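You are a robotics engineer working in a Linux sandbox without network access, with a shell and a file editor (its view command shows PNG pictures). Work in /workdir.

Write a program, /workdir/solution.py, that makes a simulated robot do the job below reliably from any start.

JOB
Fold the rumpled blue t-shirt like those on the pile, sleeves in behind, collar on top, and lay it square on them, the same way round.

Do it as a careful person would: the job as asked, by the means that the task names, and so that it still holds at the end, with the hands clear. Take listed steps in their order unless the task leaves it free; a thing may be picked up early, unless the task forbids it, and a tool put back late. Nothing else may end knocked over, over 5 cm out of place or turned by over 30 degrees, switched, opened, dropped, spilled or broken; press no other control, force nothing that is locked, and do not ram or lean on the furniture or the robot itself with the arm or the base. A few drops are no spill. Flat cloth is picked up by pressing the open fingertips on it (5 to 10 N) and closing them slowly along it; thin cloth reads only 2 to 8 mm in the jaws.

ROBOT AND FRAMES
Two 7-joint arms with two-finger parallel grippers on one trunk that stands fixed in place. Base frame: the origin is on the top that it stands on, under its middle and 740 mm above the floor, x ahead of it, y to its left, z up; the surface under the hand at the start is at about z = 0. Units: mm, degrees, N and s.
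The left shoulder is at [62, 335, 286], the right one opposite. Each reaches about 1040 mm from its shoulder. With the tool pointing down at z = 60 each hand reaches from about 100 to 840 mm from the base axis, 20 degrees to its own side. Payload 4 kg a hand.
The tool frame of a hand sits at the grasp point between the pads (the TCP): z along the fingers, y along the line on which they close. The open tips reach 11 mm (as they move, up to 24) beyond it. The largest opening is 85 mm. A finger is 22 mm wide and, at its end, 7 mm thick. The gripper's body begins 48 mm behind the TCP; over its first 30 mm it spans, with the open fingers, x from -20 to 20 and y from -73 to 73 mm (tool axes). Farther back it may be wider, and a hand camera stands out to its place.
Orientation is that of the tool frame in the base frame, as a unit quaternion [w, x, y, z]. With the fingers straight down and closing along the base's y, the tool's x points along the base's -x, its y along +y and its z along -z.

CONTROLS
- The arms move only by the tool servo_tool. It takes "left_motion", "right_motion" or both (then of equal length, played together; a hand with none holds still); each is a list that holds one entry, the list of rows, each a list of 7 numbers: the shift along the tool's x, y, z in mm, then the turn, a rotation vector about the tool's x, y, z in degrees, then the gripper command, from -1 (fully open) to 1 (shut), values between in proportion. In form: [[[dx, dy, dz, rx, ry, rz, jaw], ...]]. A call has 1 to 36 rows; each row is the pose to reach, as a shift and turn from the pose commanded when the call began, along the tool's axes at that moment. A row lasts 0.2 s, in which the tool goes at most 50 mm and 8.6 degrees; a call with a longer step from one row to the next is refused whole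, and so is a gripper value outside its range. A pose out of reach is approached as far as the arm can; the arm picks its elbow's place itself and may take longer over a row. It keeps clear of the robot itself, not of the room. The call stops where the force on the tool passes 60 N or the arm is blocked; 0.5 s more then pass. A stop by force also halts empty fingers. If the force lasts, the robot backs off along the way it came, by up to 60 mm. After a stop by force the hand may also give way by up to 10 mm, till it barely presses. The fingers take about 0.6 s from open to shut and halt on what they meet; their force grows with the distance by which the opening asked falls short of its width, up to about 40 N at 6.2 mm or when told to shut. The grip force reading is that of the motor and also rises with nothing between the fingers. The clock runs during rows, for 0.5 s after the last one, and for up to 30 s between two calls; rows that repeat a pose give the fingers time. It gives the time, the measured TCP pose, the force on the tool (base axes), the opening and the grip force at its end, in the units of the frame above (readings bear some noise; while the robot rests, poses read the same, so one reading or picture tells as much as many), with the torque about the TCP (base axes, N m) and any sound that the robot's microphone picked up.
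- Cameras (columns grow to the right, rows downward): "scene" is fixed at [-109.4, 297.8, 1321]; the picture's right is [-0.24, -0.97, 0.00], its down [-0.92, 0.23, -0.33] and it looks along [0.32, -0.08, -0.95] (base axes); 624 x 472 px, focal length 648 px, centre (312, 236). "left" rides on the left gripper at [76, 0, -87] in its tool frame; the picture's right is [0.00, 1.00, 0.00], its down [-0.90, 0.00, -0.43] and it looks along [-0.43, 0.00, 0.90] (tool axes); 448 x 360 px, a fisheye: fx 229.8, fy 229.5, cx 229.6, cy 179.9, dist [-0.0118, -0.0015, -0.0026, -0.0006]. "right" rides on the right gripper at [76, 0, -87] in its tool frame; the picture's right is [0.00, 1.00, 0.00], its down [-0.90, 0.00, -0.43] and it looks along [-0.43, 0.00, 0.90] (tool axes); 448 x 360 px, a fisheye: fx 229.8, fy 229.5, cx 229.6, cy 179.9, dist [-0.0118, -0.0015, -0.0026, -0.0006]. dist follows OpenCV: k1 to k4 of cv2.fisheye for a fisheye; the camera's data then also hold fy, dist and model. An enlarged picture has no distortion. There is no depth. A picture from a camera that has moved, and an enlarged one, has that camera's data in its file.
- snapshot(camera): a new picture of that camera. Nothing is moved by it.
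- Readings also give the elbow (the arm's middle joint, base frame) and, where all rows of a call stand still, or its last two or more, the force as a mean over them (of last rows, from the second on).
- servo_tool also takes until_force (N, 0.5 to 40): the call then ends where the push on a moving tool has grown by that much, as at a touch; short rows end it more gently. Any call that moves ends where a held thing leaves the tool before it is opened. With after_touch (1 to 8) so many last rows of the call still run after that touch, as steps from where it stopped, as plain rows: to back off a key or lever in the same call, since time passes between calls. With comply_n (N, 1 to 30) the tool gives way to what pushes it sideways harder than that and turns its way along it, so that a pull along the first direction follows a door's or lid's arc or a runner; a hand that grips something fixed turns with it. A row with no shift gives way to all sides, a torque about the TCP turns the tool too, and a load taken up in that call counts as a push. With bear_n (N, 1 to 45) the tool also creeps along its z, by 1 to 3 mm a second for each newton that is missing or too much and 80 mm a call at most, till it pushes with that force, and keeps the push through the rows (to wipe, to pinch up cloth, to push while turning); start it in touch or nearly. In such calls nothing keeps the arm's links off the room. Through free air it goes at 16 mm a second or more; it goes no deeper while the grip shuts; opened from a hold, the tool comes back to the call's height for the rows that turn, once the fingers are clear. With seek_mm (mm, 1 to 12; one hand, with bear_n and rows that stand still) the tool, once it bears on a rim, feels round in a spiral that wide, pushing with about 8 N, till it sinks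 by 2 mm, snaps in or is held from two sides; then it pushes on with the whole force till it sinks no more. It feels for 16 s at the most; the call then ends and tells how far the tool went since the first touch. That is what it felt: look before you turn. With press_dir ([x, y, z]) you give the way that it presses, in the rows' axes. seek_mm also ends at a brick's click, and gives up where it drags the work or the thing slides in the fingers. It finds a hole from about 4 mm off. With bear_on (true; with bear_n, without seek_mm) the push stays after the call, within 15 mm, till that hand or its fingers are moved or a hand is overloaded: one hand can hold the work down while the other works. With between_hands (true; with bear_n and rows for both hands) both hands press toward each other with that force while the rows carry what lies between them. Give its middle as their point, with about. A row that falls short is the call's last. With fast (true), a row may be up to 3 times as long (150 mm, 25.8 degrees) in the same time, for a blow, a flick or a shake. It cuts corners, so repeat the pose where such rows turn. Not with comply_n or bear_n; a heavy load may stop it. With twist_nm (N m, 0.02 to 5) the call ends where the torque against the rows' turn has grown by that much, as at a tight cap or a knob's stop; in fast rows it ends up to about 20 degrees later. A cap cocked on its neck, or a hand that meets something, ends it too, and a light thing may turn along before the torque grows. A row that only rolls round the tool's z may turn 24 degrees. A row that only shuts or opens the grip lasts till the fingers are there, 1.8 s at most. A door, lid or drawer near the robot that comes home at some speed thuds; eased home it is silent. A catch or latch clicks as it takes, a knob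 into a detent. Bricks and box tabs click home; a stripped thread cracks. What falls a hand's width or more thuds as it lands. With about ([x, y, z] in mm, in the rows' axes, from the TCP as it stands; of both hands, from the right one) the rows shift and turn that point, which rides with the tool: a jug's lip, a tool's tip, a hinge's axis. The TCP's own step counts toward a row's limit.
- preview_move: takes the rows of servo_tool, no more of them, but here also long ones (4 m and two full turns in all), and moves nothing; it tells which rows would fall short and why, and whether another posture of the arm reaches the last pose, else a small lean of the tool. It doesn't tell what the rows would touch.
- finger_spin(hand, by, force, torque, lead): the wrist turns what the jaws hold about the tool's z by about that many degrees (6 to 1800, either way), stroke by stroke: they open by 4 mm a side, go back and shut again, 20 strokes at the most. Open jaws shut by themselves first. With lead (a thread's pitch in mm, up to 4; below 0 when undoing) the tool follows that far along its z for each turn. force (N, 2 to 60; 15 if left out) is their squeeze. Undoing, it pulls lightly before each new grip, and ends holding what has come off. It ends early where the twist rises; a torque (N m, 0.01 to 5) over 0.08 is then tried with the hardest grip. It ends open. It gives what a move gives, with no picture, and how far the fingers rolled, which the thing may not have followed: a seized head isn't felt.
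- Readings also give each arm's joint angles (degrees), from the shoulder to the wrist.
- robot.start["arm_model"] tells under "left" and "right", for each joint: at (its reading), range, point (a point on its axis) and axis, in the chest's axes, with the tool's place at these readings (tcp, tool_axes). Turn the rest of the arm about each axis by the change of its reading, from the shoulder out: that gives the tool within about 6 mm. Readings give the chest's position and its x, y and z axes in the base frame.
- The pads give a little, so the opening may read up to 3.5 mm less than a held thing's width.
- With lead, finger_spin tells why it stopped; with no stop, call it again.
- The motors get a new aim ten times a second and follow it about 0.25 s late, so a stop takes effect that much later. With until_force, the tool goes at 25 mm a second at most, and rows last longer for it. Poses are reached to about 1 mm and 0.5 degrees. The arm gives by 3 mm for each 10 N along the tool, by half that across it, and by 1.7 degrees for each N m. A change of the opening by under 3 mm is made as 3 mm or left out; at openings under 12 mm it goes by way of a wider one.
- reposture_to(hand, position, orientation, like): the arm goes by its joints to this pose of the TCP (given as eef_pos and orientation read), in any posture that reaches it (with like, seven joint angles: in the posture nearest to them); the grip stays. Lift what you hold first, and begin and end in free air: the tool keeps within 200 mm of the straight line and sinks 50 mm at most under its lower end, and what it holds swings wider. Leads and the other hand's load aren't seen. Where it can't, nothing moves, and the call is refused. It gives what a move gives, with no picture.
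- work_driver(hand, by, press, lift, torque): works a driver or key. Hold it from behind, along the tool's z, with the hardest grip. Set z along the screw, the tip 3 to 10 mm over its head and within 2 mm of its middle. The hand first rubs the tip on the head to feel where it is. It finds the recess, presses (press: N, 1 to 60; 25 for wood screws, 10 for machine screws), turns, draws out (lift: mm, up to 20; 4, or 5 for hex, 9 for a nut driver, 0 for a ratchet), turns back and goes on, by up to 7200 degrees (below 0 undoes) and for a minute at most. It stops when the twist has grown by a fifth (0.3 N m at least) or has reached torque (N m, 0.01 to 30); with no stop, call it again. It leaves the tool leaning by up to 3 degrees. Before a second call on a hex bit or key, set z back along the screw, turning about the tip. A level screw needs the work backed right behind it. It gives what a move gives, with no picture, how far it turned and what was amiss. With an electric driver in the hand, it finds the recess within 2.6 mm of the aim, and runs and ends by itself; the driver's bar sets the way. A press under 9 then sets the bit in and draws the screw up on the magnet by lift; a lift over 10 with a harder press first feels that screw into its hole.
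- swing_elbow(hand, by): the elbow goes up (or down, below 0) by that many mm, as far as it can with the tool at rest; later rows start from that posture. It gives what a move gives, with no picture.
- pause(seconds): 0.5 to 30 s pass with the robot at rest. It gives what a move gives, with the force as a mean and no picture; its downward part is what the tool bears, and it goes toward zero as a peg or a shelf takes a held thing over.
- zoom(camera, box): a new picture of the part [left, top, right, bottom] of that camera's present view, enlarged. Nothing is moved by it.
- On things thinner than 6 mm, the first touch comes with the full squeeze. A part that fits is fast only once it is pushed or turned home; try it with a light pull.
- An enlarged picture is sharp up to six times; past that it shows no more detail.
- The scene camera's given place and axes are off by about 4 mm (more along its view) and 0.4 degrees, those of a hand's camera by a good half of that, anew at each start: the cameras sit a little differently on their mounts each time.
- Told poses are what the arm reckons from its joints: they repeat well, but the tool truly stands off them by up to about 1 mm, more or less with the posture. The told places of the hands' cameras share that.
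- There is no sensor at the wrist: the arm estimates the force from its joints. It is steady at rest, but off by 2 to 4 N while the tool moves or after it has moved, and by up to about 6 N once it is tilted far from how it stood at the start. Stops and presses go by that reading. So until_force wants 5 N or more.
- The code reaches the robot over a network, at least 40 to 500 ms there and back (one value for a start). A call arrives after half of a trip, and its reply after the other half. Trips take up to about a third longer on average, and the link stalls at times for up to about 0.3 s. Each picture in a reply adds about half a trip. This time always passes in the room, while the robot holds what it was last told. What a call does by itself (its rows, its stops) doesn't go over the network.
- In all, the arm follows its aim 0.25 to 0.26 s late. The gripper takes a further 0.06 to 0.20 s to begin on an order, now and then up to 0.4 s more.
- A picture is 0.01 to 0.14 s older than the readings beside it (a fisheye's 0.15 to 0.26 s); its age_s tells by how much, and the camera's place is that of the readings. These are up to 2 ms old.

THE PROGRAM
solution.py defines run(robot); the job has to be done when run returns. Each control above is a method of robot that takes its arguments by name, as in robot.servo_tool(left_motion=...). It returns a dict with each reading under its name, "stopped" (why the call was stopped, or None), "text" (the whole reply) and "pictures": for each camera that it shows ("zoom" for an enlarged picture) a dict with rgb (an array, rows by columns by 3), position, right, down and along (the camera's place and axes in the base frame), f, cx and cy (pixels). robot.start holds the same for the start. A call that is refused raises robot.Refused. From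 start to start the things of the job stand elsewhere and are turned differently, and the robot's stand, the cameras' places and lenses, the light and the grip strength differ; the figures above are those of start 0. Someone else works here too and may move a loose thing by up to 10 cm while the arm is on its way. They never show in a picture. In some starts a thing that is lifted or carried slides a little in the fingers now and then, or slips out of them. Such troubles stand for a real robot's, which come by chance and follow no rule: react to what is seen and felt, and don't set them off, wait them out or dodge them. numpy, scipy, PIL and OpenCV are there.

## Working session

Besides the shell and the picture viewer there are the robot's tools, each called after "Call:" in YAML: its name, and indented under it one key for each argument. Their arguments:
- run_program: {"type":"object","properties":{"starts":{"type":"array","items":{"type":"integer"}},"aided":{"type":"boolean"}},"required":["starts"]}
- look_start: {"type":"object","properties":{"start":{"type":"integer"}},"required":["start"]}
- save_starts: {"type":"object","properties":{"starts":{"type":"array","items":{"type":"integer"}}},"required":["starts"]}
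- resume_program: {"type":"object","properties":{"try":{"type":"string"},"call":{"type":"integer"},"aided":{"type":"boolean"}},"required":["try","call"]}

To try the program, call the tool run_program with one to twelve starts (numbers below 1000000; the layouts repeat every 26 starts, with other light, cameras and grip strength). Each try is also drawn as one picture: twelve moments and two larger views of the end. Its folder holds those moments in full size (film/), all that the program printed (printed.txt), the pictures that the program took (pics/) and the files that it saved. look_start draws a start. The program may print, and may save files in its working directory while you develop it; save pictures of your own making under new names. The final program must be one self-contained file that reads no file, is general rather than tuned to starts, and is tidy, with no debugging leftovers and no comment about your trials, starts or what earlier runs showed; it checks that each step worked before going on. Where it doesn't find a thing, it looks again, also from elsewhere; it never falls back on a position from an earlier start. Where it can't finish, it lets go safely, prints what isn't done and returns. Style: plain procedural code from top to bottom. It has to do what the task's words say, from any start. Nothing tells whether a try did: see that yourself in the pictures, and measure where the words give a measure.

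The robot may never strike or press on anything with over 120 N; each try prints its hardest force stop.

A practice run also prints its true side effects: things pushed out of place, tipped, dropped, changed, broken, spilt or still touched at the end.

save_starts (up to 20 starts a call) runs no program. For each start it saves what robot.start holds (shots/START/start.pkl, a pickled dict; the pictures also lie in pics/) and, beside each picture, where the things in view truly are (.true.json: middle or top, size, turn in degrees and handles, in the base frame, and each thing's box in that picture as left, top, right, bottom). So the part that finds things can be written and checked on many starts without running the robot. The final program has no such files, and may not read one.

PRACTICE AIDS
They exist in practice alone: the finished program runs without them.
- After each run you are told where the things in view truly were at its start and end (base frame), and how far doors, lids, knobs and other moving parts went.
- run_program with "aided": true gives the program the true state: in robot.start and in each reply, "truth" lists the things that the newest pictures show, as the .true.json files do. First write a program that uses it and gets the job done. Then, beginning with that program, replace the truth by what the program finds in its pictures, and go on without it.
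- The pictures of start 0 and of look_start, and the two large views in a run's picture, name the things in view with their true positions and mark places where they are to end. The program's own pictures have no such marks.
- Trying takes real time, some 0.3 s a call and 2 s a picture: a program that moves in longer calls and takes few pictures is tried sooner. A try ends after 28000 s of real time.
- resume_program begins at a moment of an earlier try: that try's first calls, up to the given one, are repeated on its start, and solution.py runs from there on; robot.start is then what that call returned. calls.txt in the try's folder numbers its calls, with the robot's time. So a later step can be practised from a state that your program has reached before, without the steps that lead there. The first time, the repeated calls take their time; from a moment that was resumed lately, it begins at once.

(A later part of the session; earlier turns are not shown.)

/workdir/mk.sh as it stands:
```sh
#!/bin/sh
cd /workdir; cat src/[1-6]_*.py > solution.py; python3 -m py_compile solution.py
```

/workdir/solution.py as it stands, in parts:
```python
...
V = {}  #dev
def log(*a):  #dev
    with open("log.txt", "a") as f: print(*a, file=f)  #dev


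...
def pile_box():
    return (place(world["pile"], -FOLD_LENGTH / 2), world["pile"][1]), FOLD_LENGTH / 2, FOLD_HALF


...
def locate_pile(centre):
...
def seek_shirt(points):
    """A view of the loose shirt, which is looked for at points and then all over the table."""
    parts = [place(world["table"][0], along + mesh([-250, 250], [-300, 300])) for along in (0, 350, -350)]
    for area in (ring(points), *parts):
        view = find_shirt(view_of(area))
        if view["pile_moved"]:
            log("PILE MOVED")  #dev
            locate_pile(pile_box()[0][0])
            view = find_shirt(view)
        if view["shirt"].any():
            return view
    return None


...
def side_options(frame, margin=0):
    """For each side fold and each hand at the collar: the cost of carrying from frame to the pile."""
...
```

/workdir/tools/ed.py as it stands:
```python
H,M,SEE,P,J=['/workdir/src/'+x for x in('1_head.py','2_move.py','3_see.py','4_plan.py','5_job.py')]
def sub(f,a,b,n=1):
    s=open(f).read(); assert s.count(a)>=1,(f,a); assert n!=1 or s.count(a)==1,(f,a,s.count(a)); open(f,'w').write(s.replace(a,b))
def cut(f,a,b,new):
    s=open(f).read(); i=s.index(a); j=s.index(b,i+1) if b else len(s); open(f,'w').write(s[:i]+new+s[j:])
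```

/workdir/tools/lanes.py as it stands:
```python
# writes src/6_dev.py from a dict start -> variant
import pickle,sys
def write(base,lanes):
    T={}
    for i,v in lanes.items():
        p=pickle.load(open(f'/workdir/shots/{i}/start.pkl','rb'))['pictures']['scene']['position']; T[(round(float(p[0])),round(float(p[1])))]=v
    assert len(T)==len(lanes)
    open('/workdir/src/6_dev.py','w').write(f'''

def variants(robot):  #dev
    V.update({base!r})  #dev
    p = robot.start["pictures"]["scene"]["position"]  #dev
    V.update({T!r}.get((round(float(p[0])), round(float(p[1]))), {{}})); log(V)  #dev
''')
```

```bash
cd /workdir; python3 - <<'E'
import sys; sys.path.insert(0,'tools')
import lanes
from ed import *
lanes.write({'cap_all':5700,'loop':1},{})
sub(J,'''    locate_pile(pile_box()[0][0])
    costs = side_options(frame)''','''    locate_pile(pile_box()[0][0])
    V["k"] = V.get("k", int(abs(frame[0]) * 10)) + 1; V.update(hemgrip=(33, 46)[V["k"] % 2], press=(7, 10)[V["k"] // 2 % 2]); log("VAR", V["hemgrip"], V["press"])  #dev
    costs = side_options(frame)''')
E
./mk.sh; cp -r src src_018; sed -n '/^def job/,$p' solution.py
```

```text
def job():
    """Tells what isn't done, or None."""
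    stage, points = "rumpled", survey()
    weigh_hands()
    while True:
        late = rig["reading"]["t"] > TIME_LIMIT
        try:
            if stage == "piled":
                come_back()
                if lies_square() and not (V.get("loop") and not log("SUCCESS")):
                    return None
                if late:
                    return "the shirt is on the pile, but doesn't lie neatly."
                holder = take_off_pile()
                stage, world["redone"] = "rumpled", world["redone"] + 1
                move(leg({holder: aim(z=790)}, 50))
                stage, points = shake_out(holder, 790, holder)
            view = see_shirt(points)
            photo("scene")  #dev
            if view is None:
                if lies_square():
                    return "I can't find the shirt."
                stage = "piled"
                continue
            unwind(20)
            result = next_step(stage, view)
            if late and not result:
                return "the shirt isn't folded; it lies on the table."
            stage, points = result or start_over(stage, view)
        except RuntimeError as trouble:
            log("TROUBLE", trouble)  #dev
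            print("Starting again:", trouble)
            stage, points = "piled" if stage == "piled" else "rumpled", put_down()
            if late:
                return "I was stopped and have let go of the shirt."


def run(robot):
    rig.update(robot=robot, reading=robot.start, state={}, sent={}, base={}, gates=[], dazzled=dict.fromkeys(HANDS, False))
    rig.update(t0=time.time(), n=0); world.clear(); variants(robot)  #dev
    world.update(bench=((5000, 1), 0, 0), heap=True, missed=[], redone=0)
    for hand in HANDS:
        base = np.add(robot.start["arm_model"][hand]["point"][0], robot.start["chest position"])
        rig["base"][hand], rig["state"][hand] = complex(*base[:2]), aim(yaw=0, gap=OPEN)
        resync(hand)
    try:
        undone = job()
    except RuntimeError as trouble:
        undone = "the shirt isn't folded: %s." % trouble
    except Exception:  #dev
        log(traceback.format_exc()); undone = "EXC " + traceback.format_exc()[-100:]  #dev
    print("Not done: " + undone if undone else "The shirt lies folded on the pile.")


def variants(robot):  #dev
    V.update({'cap_all': 5700, 'loop': 1})  #dev
    p = robot.start["pictures"]["scene"]["position"]  #dev
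    V.update({}.get((round(float(p[0])), round(float(p[1]))), {})); log(V)  #dev
```

```bash
cd /workdir; ls; wc -l src/* solution.py; diff -rq src src_018
```

```text
__pycache__
exp
mk.sh
pics
runs
shots
solution.py
src
src_009
src_011
src_016
src_017
src_018
start0
tools
view
   128 src/1_head.py
   361 src/2_move.py
   327 src/3_see.py
   157 src/4_plan.py
   636 src/5_job.py
     6 src/6_dev.py
  1615 solution.py
  3230 total
```

Call:
run_program:
  starts: [58,72,65,33,38,34,52,61,55,57,75,50]

```text
start 58: the program ran to its end; ended at 323 s after 115 calls; force stops 1, the hardest at 60 N; side effects: none; picture: runs/018_start58/film.png
truly, at the start (base frame, mm): blue t-shirt middle [136.0, -112.0, 45.0], its own corners (two of the hem, then the upper outer ends) [[129.0, -122.0, 55.0], [218.0, -139.0, 1.0], [150.0, -135.0, 1.0], [190.0, 2.0, 1.0]], the middle of its top edge [156.0, -79.0, 4.0], 13% lying open; folded blue t-shirt middle [441.0, -369.0, 29.0], turned -33.0 degrees; folded blue t-shirt middle [441.0, -350.0, 9.0], turned -35.0 degrees
truly, at the end (base frame, mm): blue t-shirt middle [281.0, 634.0, 179.0], its own corners (two of the hem, then the upper outer ends) [[259.0, 312.0, 146.0], [245.0, 464.0, 203.0], [162.0, 959.0, 184.0], [412.0, 448.0, 183.0]], the middle of its top edge [248.0, 593.0, 209.0], 33% lying open; blank steel bracket middle [445.0, 587.0, 168.0], turned 147.0 degrees; sanding stone middle [552.0, 438.0, 177.0], turned 140.0 degrees; felt dauber middle [622.0, 608.0, 201.0], turned 135.0 degrees; cardboard sheet middle [553.0, 680.0, 162.0], turned 135.0 degrees; folded blue t-shirt middle [441.0, -373.0, 29.0], turned -33.0 degrees; folded blue t-shirt middle [441.0, -354.0, 9.0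], turned -36.0 degrees; layout dye pad middle [700.0, 530.0, 176.0], turned -165.0 degrees
Starting again: stopped in row 34 (right hand): the arm was blocked; the commanded pose is now the measured one
Stopped while putting the shirt down: stopped in row 5 (right hand): the force on the tool passed its limit at 60 N (the readings are from after the stop); the commanded pose is now the measured one
Not done: I can't find the shirt.

start 72: the program ran to its end; ended at 423 s after 149 calls; force stops 0; side effects: crew shirt is still touched; picture: runs/018_start72/film.png
truly, at the start (base frame, mm): blue t-shirt middle [132.0, -112.0, 45.0], its own corners (two of the hem, then the upper outer ends) [[124.0, -121.0, 55.0], [211.0, -145.0, 2.0], [144.0, -136.0, 1.0], [194.0, -3.0, 1.0]], the middle of its top edge [155.0, -81.0, 4.0], 13% lying open; folded blue t-shirt middle [467.0, -420.0, 29.0], turned -31.0 degrees; folded blue t-shirt middle [468.0, -403.0, 9.0], turned -33.0 degrees
truly, at the end (base frame, mm): blue t-shirt middle [415.0, -192.0, 235.0], its own corners (two of the hem, then the upper outer ends) [[525.0, -441.0, 48.0], [473.0, -219.0, 69.0], [110.0, -129.0, 341.0], [709.0, -206.0, 376.0]], the middle of its top edge [394.0, -123.0, 378.0], 21% lying open
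Starting again: the right hand has lost the shirt
Starting again: the right hand has lost the shirt
Not done: EXC                                                         ^^^^^^^^^^^^^^^^^^^^^^^^^
TimeoutError: CAP

start 65: the program ran to its end; ended at 358 s after 136 calls; force stops 0; side effects: none; picture: runs/018_start65/film.png
truly, at the start (base frame, mm): blue t-shirt middle [140.0, -100.0, 45.0], its own corners (two of the hem, then the upper outer ends) [[130.0, -107.0, 55.0], [208.0, -153.0, 1.0], [145.0, -126.0, 1.0], [228.0, -11.0, 1.0]], the middle of its top edge [170.0, -76.0, 4.0], 13% lying open; folded blue t-shirt middle [506.0, -367.0, 29.0], turned -51.0 degrees; folded blue t-shirt middle [519.0, -357.0, 9.0], turned -53.0 degrees
truly, at the end (base frame, mm): blue t-shirt middle [466.0, 532.0, 206.0], its own corners (two of the hem, then the upper outer ends) [[397.0, 500.0, 177.0], [496.0, 600.0, 174.0], [605.0, 420.0, 198.0], [382.0, 511.0, 190.0]], the middle of its top edge [465.0, 587.0, 253.0], 15% lying open; sanding stone middle [587.0, 474.0, 177.0], turned 140.0 degrees; folded blue t-shirt middle [497.0, -382.0, 29.0], turned -52.0 degrees; felt dauber middle [658.0, 643.0, 201.0], turned 135.0 degrees; cardboard sheet middle [588.0, 716.0, 162.0], turned 135.0 degrees; folded blue t-shirt middle [515.0, -364.0, 9.0], turned -54.0 degrees
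Starting again: the right hand has lost the shirt
Starting again: stopped in row 31 (right hand): the held thing left the tool; the commanded pose is now the measured one
Not done: I can't find the shirt.

start 33: the program ran to its end; ended at 425 s after 135 calls; force stops 0; side effects: crew shirt is still touched; picture: runs/018_start33/film.png
truly, at the start (base frame, mm): blue t-shirt middle [191.0, -79.0, 45.0], its own corners (two of the hem, then the upper outer ends) [[182.0, -86.0, 55.0], [261.0, -130.0, 2.0], [197.0, -105.0, 1.0], [277.0, 13.0, 1.0]], the middle of its top edge [221.0, -54.0, 4.0], 13% lying open; folded blue t-shirt middle [493.0, -412.0, 29.0], turned -56.0 degrees; folded blue t-shirt middle [503.0, -399.0, 9.0], turned -58.0 degrees
truly, at the end (base frame, mm): blue t-shirt middle [298.0, -256.0, 86.0], its own corners (two of the hem, then the upper outer ends) [[312.0, -288.0, 232.0], [235.0, -163.0, 14.0], [333.0, -57.0, 13.0], [266.0, -242.0, 57.0]], the middle of its top edge [287.0, -247.0, 169.0], 13% lying open; folded blue t-shirt middle [486.0, -424.0, 29.0], turned -57.0 degrees; folded blue t-shirt middle [499.0, -406.0, 9.0], turned -59.0 degrees; blank steel bracket middle [516.0, 587.0, 168.0], turned 147.0 degrees; sanding stone middle [622.0, 438.0, 177.0], turned 140.0 degrees
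Starting again: the right hand has lost the shirt
Not done: EXC                                                         ^^^^^^^^^^^^^^^^^^^^^^^^^
TimeoutError: CAP

start 38: the program ran to its end; ended at 474 s after 141 calls; force stops 1, the hardest at 60 N; side effects: crew shirt is still touched; picture: runs/018_start38/film.png
truly, at the start (base frame, mm): blue t-shirt middle [211.0, -77.0, 45.0], its own corners (two of the hem, then the upper outer ends) [[208.0, -89.0, 55.0], [298.0, -81.0, 2.0], [231.0, -96.0, 1.0], [232.0, 47.0, 1.0]], the middle of its top edge [222.0, -40.0, 4.0], 13% lying open; folded blue t-shirt middle [506.0, -375.0, 29.0], turned -50.0 degrees; folded blue t-shirt middle [520.0, -366.0, 9.0], turned -53.0 degrees
truly, at the end (base frame, mm): blue t-shirt middle [335.0, -117.0, 11.0], its own corners (two of the hem, then the upper outer ends) [[297.0, 191.0, 2.0], [9.0, -121.0, 2.0], [228.0, -469.0, 3.0], [671.0, 0.0, -49.0]], the middle of its top edge [522.0, -285.0, 41.0], 73% lying open; folded blue t-shirt middle [506.0, -376.0, 29.0], turned -50.0 degrees; folded blue t-shirt middle [520.0, -366.0, 9.0], turned -53.0 degrees
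Starting again: stopped in row 29 (left hand): the force on the tool passed its limit at 60 N (the readings are from after the stop); the commanded pose is now the measured one
Not done: EXC                                                         ^^^^^^^^^^^^^^^^^^^^^^^^^
TimeoutError: CAP

start 34: the program ran to its end; ended at 417 s after 126 calls; force stops 0; side effects: crew shirt is still touched; picture: runs/018_start34/film.png
truly, at the start (base frame, mm): blue t-shirt middle [213.0, -97.0, 45.0], its own corners (two of the hem, then the upper outer ends) [[205.0, -105.0, 55.0], [289.0, -138.0, 1.0], [223.0, -122.0, 1.0], [286.0, 6.0, 1.0]], the middle of its top edge [239.0, -68.0, 4.0], 13% lying open; folded blue t-shirt middle [462.0, -513.0, 29.0], turned -43.0 degrees; folded blue t-shirt middle [470.0, -497.0, 9.0], turned -46.0 degrees
truly, at the end (base frame, mm): blue t-shirt middle [433.0, -271.0, 18.0], its own corners (two of the hem, then the upper outer ends) [[87.0, -10.0, 12.0], [477.0, -142.0, 2.0], [533.0, -672.0, 35.0], [586.0, 35.0, 7.0]], the middle of its top edge [685.0, -334.0, 2.0], 67% lying open; folded blue t-shirt middle [462.0, -512.0, 29.0], turned -43.0 degrees; folded blue t-shirt middle [470.0, -497.0, 9.0], turned -46.0 degrees
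Not done: EXC                                                         ^^^^^^^^^^^^^^^^^^^^^^^^^
TimeoutError: CAP

start 52: the program ran to its end; ended at 454 s after 154 calls; force stops 0; side effects: crew shirt is still touched; picture: runs/018_start52/film.png
truly, at the start (base frame, mm): blue t-shirt middle [232.0, 141.0, 45.0], its own corners (two of the hem, then the upper outer ends) [[221.0, 144.0, 55.0], [229.0, 54.0, 1.0], [214.0, 121.0, 1.0], [356.0, 121.0, 1.0]], the middle of its top edge [269.0, 130.0, 4.0], 13% lying open
truly, at the end (base frame, mm): blue t-shirt middle [363.0, 179.0, 280.0], its own corners (two of the hem, then the upper outer ends) [[415.0, -94.0, 5.0], [426.0, 56.0, 451.0], [196.0, 502.0, 344.0], [411.0, -13.0, 336.0]], the middle of its top edge [374.0, 260.0, 388.0], 16% lying open
Starting again: the shirt doesn't hang out
Not done: EXC                                                         ^^^^^^^^^^^^^^^^^^^^^^^^^
TimeoutError: CAP

start 61: the program ran to its end; ended at 460 s after 144 calls; force stops 0; side effects: crew shirt is still touched; picture: runs/018_start61/film.png
truly, at the start (base frame, mm): blue t-shirt middle [172.0, 158.0, 45.0], its own corners (two of the hem, then the upper outer ends) [[167.0, 169.0, 55.0], [108.0, 100.0, 2.0], [145.0, 157.0, 1.0], [245.0, 55.0, 1.0]], the middle of its top edge [190.0, 124.0, 4.0], 13% lying open
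truly, at the end (base frame, mm): blue t-shirt middle [440.0, 183.0, 365.0], its own corners (two of the hem, then the upper outer ends) [[520.0, 521.0, 566.0], [482.0, 265.0, 221.0], [363.0, -132.0, 554.0], [467.0, 313.0, 67.0]], the middle of its top edge [408.0, -23.0, 233.0], 16% lying open
Not done: EXC                                                         ^^^^^^^^^^^^^^^^^^^^^^^^^
TimeoutError: CAP

start 55: the program ran to its end; ended at 443 s after 132 calls; force stops 0; side effects: crew shirt is still touched; picture: runs/018_start55/film.png
truly, at the start (base frame, mm): blue t-shirt middle [169.0, 120.0, 45.0], its own corners (two of the hem, then the upper outer ends) [[158.0, 124.0, 55.0], [166.0, 34.0, 2.0], [151.0, 100.0, 1.0], [293.0, 100.0, 1.0]], the middle of its top edge [206.0, 109.0, 4.0], 13% lying open
truly, at the end (base frame, mm): blue t-shirt middle [350.0, 165.0, 5.0], its own corners (two of the hem, then the upper outer ends) [[271.0, 417.0, 2.0], [568.0, 104.0, 1.0], [584.0, -15.0, -54.0], [187.0, 367.0, 1.0]], the middle of its top edge [485.0, 302.0, 2.0], 50% lying open
Not done: EXC                                                         ^^^^^^^^^^^^^^^^^^^^^^^^^
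TimeoutError: CAP

start 57: the program ran to its end; ended at 452 s after 153 calls; force stops 0; side effects: crew shirt is still touched; picture: runs/018_start57/film.png
truly, at the start (base frame, mm): blue t-shirt middle [205.0, -102.0, 45.0], its own corners (two of the hem, then the upper outer ends) [[193.0, -103.0, 55.0], [241.0, -180.0, 2.0], [198.0, -127.0, 1.0], [325.0, -64.0, 1.0]], the middle of its top edge [243.0, -95.0, 4.0], 13% lying open; sanding stone middle [850.0, -30.0, 177.0], turned 95.0 degrees; blank steel bracket middle [880.0, 150.0, 168.0], turned 102.0 degrees
truly, at the end (base frame, mm): blue t-shirt middle [142.0, -615.0, 53.0], its own corners (two of the hem, then the upper outer ends) [[246.0, -591.0, 44.0], [277.0, -707.0, 42.0], [198.0, -621.0, 40.0], [204.0, -655.0, 57.0]], the middle of its top edge [314.0, -623.0, 43.0], 28% lying open; folded blue t-shirt middle [153.0, -617.0, 29.0], turned -90.0 degrees; folded blue t-shirt middle [169.0, -613.0, 9.0], turned -92.0 degrees
Starting again: the left arm fell short
Not done: EXC                                                         ^^^^^^^^^^^^^^^^^^^^^^^^^
TimeoutError: CAP

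start 75: the program ran to its end; ended at 425 s after 135 calls; force stops 0; side effects: none; picture: runs/018_start75/film.png
truly, at the start (base frame, mm): blue t-shirt middle [174.0, -49.0, 45.0], its own corners (two of the hem, then the upper outer ends) [[162.0, -48.0, 55.0], [189.0, -134.0, 2.0], [161.0, -72.0, 1.0], [300.0, -42.0, 1.0]], the middle of its top edge [213.0, -52.0, 4.0], 13% lying open; sanding stone middle [850.0, -30.0, 177.0], turned 95.0 degrees
truly, at the end (base frame, mm): blue t-shirt middle [318.0, 213.0, -10.0], its own corners (two of the hem, then the upper outer ends) [[123.0, 17.0, 2.0], [241.0, 368.0, -85.0], [364.0, 398.0, -196.0], [169.0, -41.0, 1.0]], the middle of its top edge [141.0, 285.0, 2.0], 45% lying open
Starting again: the left arm fell short
Stopped while putting the shirt down: the left arm fell short
Stopped while putting the shirt down: the left arm fell short
Not done: EXC                                                         ^^^^^^^^^^^^^^^^^^^^^^^^^
TimeoutError: CAP

start 50: the program ran to its end; ended at 406 s after 137 calls; force stops 0; side effects: none; picture: runs/018_start50/film.png
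truly, at the start (base frame, mm): blue t-shirt middle [271.0, -133.0, 45.0], its own corners (two of the hem, then the upper outer ends) [[282.0, -127.0, 55.0], [209.0, -74.0, 2.0], [268.0, -107.0, 1.0], [175.0, -214.0, 1.0]], the middle of its top edge [239.0, -154.0, 4.0], 13% lying open
truly, at the end (base frame, mm): blue t-shirt middle [196.0, -203.0, 10.0], its own corners (two of the hem, then the upper outer ends) [[249.0, -640.0, 3.0], [388.0, -273.0, 4.0], [65.0, 142.0, 33.0], [279.0, -185.0, 1.0]], the middle of its top edge [243.0, 18.0, 6.0], 37% lying open
Not done: EXC                                                         ^^^^^^^^^^^^^^^^^^^^^^^^^
TimeoutError: CAP
```

```bash
cd /workdir; cat tools/lg.sh; tools/lg.sh 018 58 72 65 33 | cut -c1-220
```

```text
#!/bin/sh
r=$1; shift
for s in "$@"; do echo "=== $s"; grep -v "^  [0-9]* \(t \|snap\|zoom\)" /workdir/runs/${r}_start$s/log.txt | grep -v "^pile\|^ends\|^table\|^tail\|^{\|^Traceback\|^  File\|^    \|^trail\|^weighed\|^run\|^Timeout\|^$" | grep -v "OFF.*\[\]\|as was asked" | uniq | cut -c1-170; done
=== 58
yoke [21,-188]@-167.0 miss 11.6 next 11.9 filled 0.91 dip 9 chord 100 [[-43,-111],[-47,97]] 0
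heap right [145,-111]
tip [310,-48] hang 404
tip [399,1] hang 747
spread left [308,-360]@-144.0 -1 cost 2
taut 752 from 633, grips 2
yoke [285,-40]@83.2 miss 6.1 next 9.6 filled 1.00 dip 17 chord 144 [[-32,-139],[26,134]] 0
yoke [286,-42]@82.6 miss 5.4 next 9.9 filled 1.00 dip 18 chord 140 [[-32,-137],[26,133]] 0
   clear [ 1.3 38.1] 0.5
   sleeve 1 8.3 hem 11.7
   sleeve -1 6.3 hem 11.7
   option left False 1 [80,-80] False 542
   option right False 1 [80,-80] False 583
   option left [-84,-185] -1 [80,-80] False 821
   option right [-84,-185] -1 [80,-80] False 862
   option left [608,-274] 1 [498,-155] False 878
   option right [608,-274] 1 [498,-155] False 927
corner left [80,-80] sleeve left False
tip [329,-76] hang 715
   turns [1070,149,187]
tip [159,43] hang 800
spread left [294,-332]@-150.0 -1 cost 11
taut 808 from 690, grips 2
yoke [397,3]@68.7 miss 1.8 next 9.0 filled 1.00 dip 17 chord 142 [[-29,-140],[-28,140]] 0
   clear [0.9 1.4] 1.0
shoulders cost 0 -1.0
lay flat [397,3]@68.7 down [[582,-150],[158,9]] [[-92,220],[-92,-220]] to [186,-266]@-129.5 cost 294 run 380 left -1.0
taut 510 from 454, grips 439
   steered 19 ['[9,-6]', '[0,0]']
   steered 23 ['[-39,16]', '[0,0]']
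   OFF left [4,12,16] 9.6 ["left hand out of reach, approached as far as the arm can: row 28 (row 28: the arm would meet the robot's body; short by 5.0 mm and 3.0 degrees
   OFF right [8,6,7] 0.3 ["left hand out of reach, approached as far as the arm can: row 28 (row 28: the arm would meet the robot's body; short by 5.0 mm and 3.0 degrees)
yoke [115,-126]@-148.7 miss 11.4 next 13.9 filled 1.00 dip 12 chord 97 [[4,-123],[-43,108]] [-176,94]
print [194,-264]@-130.0 140 0.89
expected flat [186,-266]@-129.5 None ('[-6,5]', -1)
waist [235,221] cost 0
length fold [194,-264]@-130.0 [[584,-129],[270,134]] [[0,212],[0,-198]] to [420,96]@94.0 cost 564
taut 448 from 413, grips 410
yoke [411,106]@89.3 miss 9.3 next 9.7 filled 1.00 dip 10 chord 112 [[-41,-115],[-34,120]] [-178,-21]
print [419,112]@93.5 140 0.91
expected doubled [420,96]@94.0 None ('[16,0]', 0)
lengths 348 skew 0.8 [239,228]
   option left False 1 [215,-245] False 551
   option right False 1 [655,-218] False 604
corner left [215,-245] sleeve left False
tip [417,85] hang 508
   turns [1425,1306,16]
   OFF left [-5,-2,10] 3.2 ['stopped in row 34 (right hand): the arm was blocked; the commanded pose is now the measured one']
   OFF right [-158,174,127] 26.0 ['stopped in row 34 (right hand): the arm was blocked; the commanded pose is now the measured one']
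TROUBLE stopped in row 34 (right hand): the arm was blocked; the commanded pose is now the measured one
   OFF left [45,-93,53] 29.0 ['stopped in row 5 (right hand): the force on the tool passed its limit at 60 N (the readings are from after the stop); the commanded pose is
   OFF right [58,58,579] 48.7 ['stopped in row 5 (right hand): the force on the tool passed its limit at 60 N (the readings are from after the stop); the commanded pose i
PUT DOWN 0 stopped in row 5 (right hand): the force on the tool passed its limit at 60 N (the readings are from after the stop); the commanded pose is now the measured on
print [543,-222]@57.5 140 0.88
   past 1 wall 0 [-47,-42,-37,-32,-21,-25,-30,-33,-34,-32,-30,-28,-23,-24,-37,-41,-44,-58]
   past 1j wall 0 [-60,-60,-51,-19,-18,-19,-17,-19,-19,-20,-20,-22,-23,-24,-24,-24,-24,-24,-23,-24,-22,-23,-27]
   past -1 wall 0 [-60,-36,-13,-13,-11,-12,-10,-9,-9,-10,-11,-12,-10,-11,-12,-13,-14,-15]
   past (-0-1j) wall 0 [-60,-5,-6,-5,-5,-6,-9,-8,-6,-7,-8,-6,-5,-5,-5,-5,-4,-5,-5,-4,-5,-33,-60]
final ('[-9,-3]', np.float64(1.2)) past 0 sticks 5 creases 0
=== 72
yoke [15,-149]@-170.1 miss 12.1 next 13.0 filled 0.91 dip 9 chord 89 [[-44,-104],[-51,91]] 0
heap right [142,-105]
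tip [131,-70] hang 440
tip [355,-105] hang 743
spread left [308,-376]@-143.0 -1 cost 8
taut 811 from 630, grips 2
yoke [425,-129]@58.0 miss 3.3 next 9.4 filled 1.00 dip 15 chord 140 [[-29,-138],[-29,137]] 0
   clear [1.4 1.7] 1.0
shoulders cost 70 -1.0
lay flat [425,-129]@58.0 down [[587,-305],[193,-79]] [[-92,219],[-92,-219]] to [186,-300]@-133.5 cost 176 run 380 left -1.0
TROUBLE the right hand has lost the shirt
yoke [282,-18]@81.8 miss 11.5 next 13.7 filled 0.84 dip -1 chord 151 [[-70,-84],[-49,132]] 0
   sleeve 1 5.2 hem 7.2
   sleeve -1 4.8 hem 7.2
   option left False 1 [352,-40] False 514
   option right False 1 [352,-40] False 607
corner left [352,-40] sleeve left False
tip [377,-69] hang 744
   turns [132,15,30]
tip [174,49] hang 774
spread left [300,-366]@-146.0 -1 cost 19
taut 814 from 660, grips 2
yoke [129,-120]@-144.7 miss 7.6 next 9.2 filled 0.91 dip 18 chord 92 [[10,-117],[5,121]] 0
   sleeve 1 11.7 hem 16.3
   sleeve -1 14.8 hem 16.3
   apex
   option left False 1 [190,28] False 553
   option right False 1 [190,28] False 646
   option left [582,-218] 1 [570,-222] True 479
   option right [582,-218] 1 [572,-225] True 374
corner right [572,-225] sleeve right True
tip [282,83] hang 783
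spread right [304,-372]@-144.0 -1 cost 106
taut 836 from 673, grips 2
   OFF left [3,4,3] 1.3 ["left hand out of reach, approached as far as the arm can: row 23 (row 23: the arm would meet the robot's body; short by 4.0 mm and 1.0 degrees)"
yoke [488,-77]@118.9 miss 10.7 next 10.8 filled 0.82 dip -0 chord 135 [[-74,-75],[-37,104]] 0
   sleeve 1 2.2 hem 5.4
   sleeve -1 5.1 hem 5.4
   option left False 1 [118,-152] False 523
   option right False 1 [545,-58] False 645
   option left [550,-42] 1 [545,-58] True 419
   option right [550,-42] 1 [545,-58] True 321
corner right [545,-58] sleeve right True
tip [290,40] hang 748
spread right [306,-376]@-143.5 -1 cost 49
taut 720 from 634, grips 2
PILE MOVED
yoke [382,-110]@52.5 miss 9.5 next 12.9 filled 1.00 dip 27 chord 131 [[-49,-121],[-41,128]] 0
   sleeve 1 11.0 hem 15.9
   sleeve -1 13.8 hem 15.9
   apex
   option left False 1 [120,-85] False 524
   option right False 1 [120,-85] False 617
   option left [435,-150] 0 [428,-162] True 495
   option right [435,-150] 0 [428,-162] True 402
corner right [428,-162] sleeve left True
tip [260,82] hang 784
spread left [296,-346]@-151.0 -1 cost 22
taut 770 from 675, grips 2
yoke [279,-15]@52.0 miss 8.4 next 10.1 filled 0.98 dip 18 chord 104 [[1,-125],[-64,88]] 0
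   sleeve 1 8.2 hem 10.8
   sleeve -1 7.5 hem 10.8
   apex
   option left False 1 [232,5] False 557
   option right False 1 [232,5] False 650
   option left [555,-230] 1 [528,-220] True 591
   option right [555,-230] 1 [528,-220] True 493
corner right [528,-220] sleeve right True
TROUBLE the right hand has lost the shirt
yoke [276,-13]@51.9 miss 8.3 next 8.6 filled 0.96 dip 19 chord 105 [[1,-126],[-65,87]] 0
   sleeve 1 8.9 hem 11.4
   sleeve -1 9.0 hem 11.4
   option left False 1 [102,-38] False 495
   option right False 1 [102,-38] False 588
corner left [102,-38] sleeve left False
tip [340,-148] hang 748
   turns [544,15,261]
tip [97,-41] hang 735
spread left [310,-380]@-142.5 -1 cost 5
taut 809 from 624, grips 2
yoke [418,-48]@77.1 miss 3.6 next 9.1 filled 1.00 dip 10 chord 135 [[-31,-135],[-33,132]] 0
   clear [0.9 2.9] 1.0
shoulders cost 0 -1.0
lay flat [418,-48]@77.1 down [[616,-177],[190,-92]] [[-92,219],[-92,-219]] to [186,-300]@-133.5 cost 176 run 380 left -1.0
=== 65
yoke [181,-200]@-84.3 miss 10.7 next 12.0 filled 0.93 dip 9 chord 95 [[-35,-107],[-31,110]] [-149,62]
heap right [156,-100]
tip [197,26] hang 454
tip [395,-136] hang 783
spread left [304,-294]@-147.5 -1 cost 21
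taut 832 from 672, grips 2
yoke [439,-24]@71.9 miss 2.7 next 9.9 filled 1.00 dip 16 chord 120 [[-36,-125],[-29,127]] 0
   clear [0.9 2.7] 1.0
shoulders cost 0 -1.0
lay flat [439,-24]@71.9 down [[608,-177],[212,-34]] [[-92,219],[-92,-219]] to [258,-312]@-114.5 cost 124 run 430 left -1.0
TROUBLE the right hand has lost the shirt
PILE MOVED
yoke [393,-10]@26.8 miss 10.4 next 11.7 filled 0.89 dip 8 chord 107 [[-66,-87],[-56,102]] 0
   sleeve 1 7.8 hem 8.1
   sleeve -1 7.6 hem 8.1
   option left False 1 [405,-58] False 546
   option right False 1 [405,-58] False 674
corner left [405,-58] sleeve left False
tip [425,-9] hang 758
   turns [393,15,211]
tip [350,26] hang 717
spread left [320,-334]@-146.0 -1 cost 10
taut 792 from 607, grips 2
yoke [474,4]@72.0 miss 0.9 next 9.5 filled 1.00 dip 16 chord 144 [[-30,-140],[-33,138]] [-182,13]
print [484,4]@70.0 140 0.86
   clear [1.4 1.8] 1.0
shoulders cost 0 1.0
lay flat [474,4]@72.0 up [[664,-143],[235,-10]] [[-92,-220],[-92,220]] to [580,-298]@-44.0 cost 93 run 430 left 1.0
taut 488 from 449, grips 439
   steered 8 ['[-1,1]', '[35,-1]']
yoke [643,-197]@-14.3 miss 10.3 next 12.4 filled 1.00 dip 18 chord 147 [[-45,-134],[19,146]] [-191,-6]
print [589,-291]@-43.5 140 0.87
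expected flat [580,-298]@-44.0 None ('[2,11]', 1)
waist [201,243] cost 13
length fold [589,-291]@-43.5 [[455,82],[181,-207]] [[0,178],[0,-220]] to [444,134]@57.0 cost 57
taut 440 from 405, grips 398
yoke [477,132]@58.2 miss 1.5 next 9.8 filled 1.00 dip 15 chord 145 [[-34,-138],[-28,141]] [-190,6]
print [473,131]@57.5 140 0.90
expected doubled [444,134]@57.0 ('[17,-29]', 1) ('[13,-26]', 1)
lengths 365 skew -1.1 [241,246]
VAR 33 10
side fold [475,131]@57.3 1 left cost 0 [[291,121],[165,-77]] to [646,-262]@37.7 [[469,-211],[283,-354]]
   turns [140,253,155]
   turns [140,155,155]
   turns [150,165,165]
taut 242 from 232, grips 234
print [646,-253]@39.5 140 0.90
   past 1 wall 0 [-15,-10,-8,-2,0,-8,-10,-13,-12,-12,-13,-11,-8,0,-6,-13,-16,-17]
   past 1j wall 0 [-57,-5,4,3,4,4,6,5,4,6,5,4,4,5,2,3,2,1,2,2,1,1,2]
   past -1 wall 0 [-2,-3,-4,-5,-5,-4,-2,-2,-1,-2,0,-1,1,3,2,2,-3,-7]
   past (-0-1j) wall 0 [-9,-8,-7,-11,-6,-12,-11,-10,-7,-5,-3,2,2,1,3,2,3,3,5,4,3,2,1]
final ('[9,6]', np.float64(1.8)) past 6 sticks 5 creases 0
SUCCESS
off pile left [518,-234]
tip [251,-62] hang 436
   turns [415,105,15]
   OFF left [3,-1,0] 0.4 ['stopped in row 31 (right hand): the held thing left the tool; the commanded pose is now the measured one']
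   OFF right [-21,189,139] 24.0 ['stopped in row 31 (right hand): the held thing left the tool; the commanded pose is now the measured one']
TROUBLE stopped in row 31 (right hand): the held thing left the tool; the commanded pose is now the measured one
print [636,-274]@38.5 140 0.88
   past 1 wall 0 [-50,-45,-39,-34,-20,-27,-30,-32,-32,-31,-30,-27,-24,-23,-34,-37,-40,-60]
   past 1j wall 0 [-60,-60,-44,-19,-17,-16,-16,-18,-18,-19,-19,-22,-21,-24,-22,-23,-24,-21,-19,-20,-21,-23,-24]
   past -1 wall 0 [-60,-22,-11,-10,-10,-8,-7,-6,-7,-8,-7,-7,-8,-8,-7,-10,-9,-12]
   past (-0-1j) wall 0 [-59,-6,-7,-6,-6,-7,-8,-9,-7,-8,-7,-7,-5,-4,-4,-5,-6,-4,-5,-6,-7,-45,-60]
final ('[-11,-3]', np.float64(0.8)) past 0 sticks 3 creases 0
=== 33
yoke [294,-16]@29.8 miss 12.3 next 12.9 filled 0.98 dip 14 chord 135 [[-35,-128],[-61,104]] 0
heap right [201,-79]
tip [192,-2] hang 445
tip [367,-138] hang 764
spread left [308,-314]@-147.0 -1 cost 17
taut 826 from 654, grips 2
yoke [424,-64]@69.6 miss 2.9 next 10.6 filled 1.00 dip 15 chord 124 [[-31,-130],[-33,128]] 0
   clear [1.1 3.9] 1.0
shoulders cost 0 -1.0
lay flat [424,-64]@69.6 down [[591,-224],[199,-80]] [[-92,220],[-92,-220]] to [244,-322]@-117.0 cost 114 run 430 left -1.0
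TROUBLE the right hand has lost the shirt
yoke [296,-151]@-118.5 miss 12.3 next 12.5 filled 0.84 dip 3 chord 131 [[-68,-89],[-60,107]] 0
   sleeve 1 7.2 hem 8.8
   sleeve -1 7.3 hem 8.8
   option left False 1 [250,-112] False 533
   option right False 1 [250,-112] False 647
corner left [250,-112] sleeve left False
tip [364,-76] hang 605
   turns [153,15,91]
tip [259,-75] hang 649
tip [288,-60] hang 688
spread left [330,-370]@-135.5 -1 cost 6
taut 618 from 578, grips 2
yoke [232,-68]@128.4 miss 10.7 next 10.8 filled 1.00 dip 7 chord 153 [[5,-151],[1,150]] 0
   sleeve 1 3.1 hem 2.1
   sleeve -1 4.3 hem 2.1
   option left False 1 [362,25] False 592
   option right False 1 [762,-282] False 640
   option left [361,44] 0 [362,25] True 507
   option right [361,44] 0 [362,25] True 394
corner right [362,25] sleeve left True
tip [183,84] hang 768
spread left [304,-330]@-149.0 -1 cost 18
taut 817 from 658, grips 2
yoke [458,10]@74.4 miss 0.5 next 10.1 filled 1.00 dip 17 chord 142 [[-31,-137],[-28,139]] [-175,4]
print [465,20]@71.5 140 0.89
   clear [2.1 1.3] 1.0
shoulders cost 0 1.0
lay flat [458,10]@74.4 up [[646,-135],[220,-11]] [[-92,-220],[-92,220]] to [574,-306]@-44.0 cost 111 run 430 left 1.0
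taut 491 from 443, grips 439
   steered 7 ['[-1,1]', '[30,0]']
yoke [197,-397]@-166.2 miss 13.9 next 15.5 filled 1.00 dip 6 chord 120 [[-22,-111],[-67,89]] [-286,-144]
print [572,-325]@-45.0 140 0.89
expected flat [574,-306]@-44.0 None ('[11,-15]', -1)
waist [211,241] cost 15
length fold [572,-325]@-45.0 [[454,59],[178,-217]] [[0,188],[0,-202]] to [444,134]@57.0 cost 26
taut 431 from 395, grips 390
yoke [453,132]@57.3 miss 1.2 next 7.7 filled 1.00 dip 16 chord 142 [[-30,-139],[-27,140]] [-181,5]
print [454,138]@56.5 140 0.92
expected doubled [444,134]@57.0 ('[3,-8]', 0) ('[8,-6]', 0)
lengths 358 skew 0.2 [237,246]
VAR 46 7
side fold [453,135]@57.0 1 left cost 0 [[269,125],[145,-66]] to [636,-320]@33.6 [[463,-256],[274,-382]]
   turns [183,273,198]
   turns [183,198,198]
   turns [188,203,203]
taut 232 from 226, grips 228
   turns [117,132,132]
print [640,-310]@35.0 140 0.91
   past 1 wall 0 [-18,-14,-11,-6,-6,-10,-15,-17,-19,-20,-17,-16,-12,-5,-15,-24,-33,-32]
   past 1j wall 0 [-60,-48,1,2,3,6,5,6,6,6,5,3,4,2,3,1,2,3,4,2,3,2,2]
   past -1 wall 0 [-1,-3,-2,-4,-5,-5,-5,-5,-5,-2,-1,3,4,5,9,10,8,-14]
   past (-0-1j) wall 0 [-21,-11,-13,-12,-14,-13,-12,-10,-10,-10,-9,-8,-7,-6,-6,-6,-6,-5,-6,-3,-5,-6,-6]
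final ('[9,6]', np.float64(1.4)) past 11 sticks 11 creases 0
SUCCESS
off pile right [531,-270]
```

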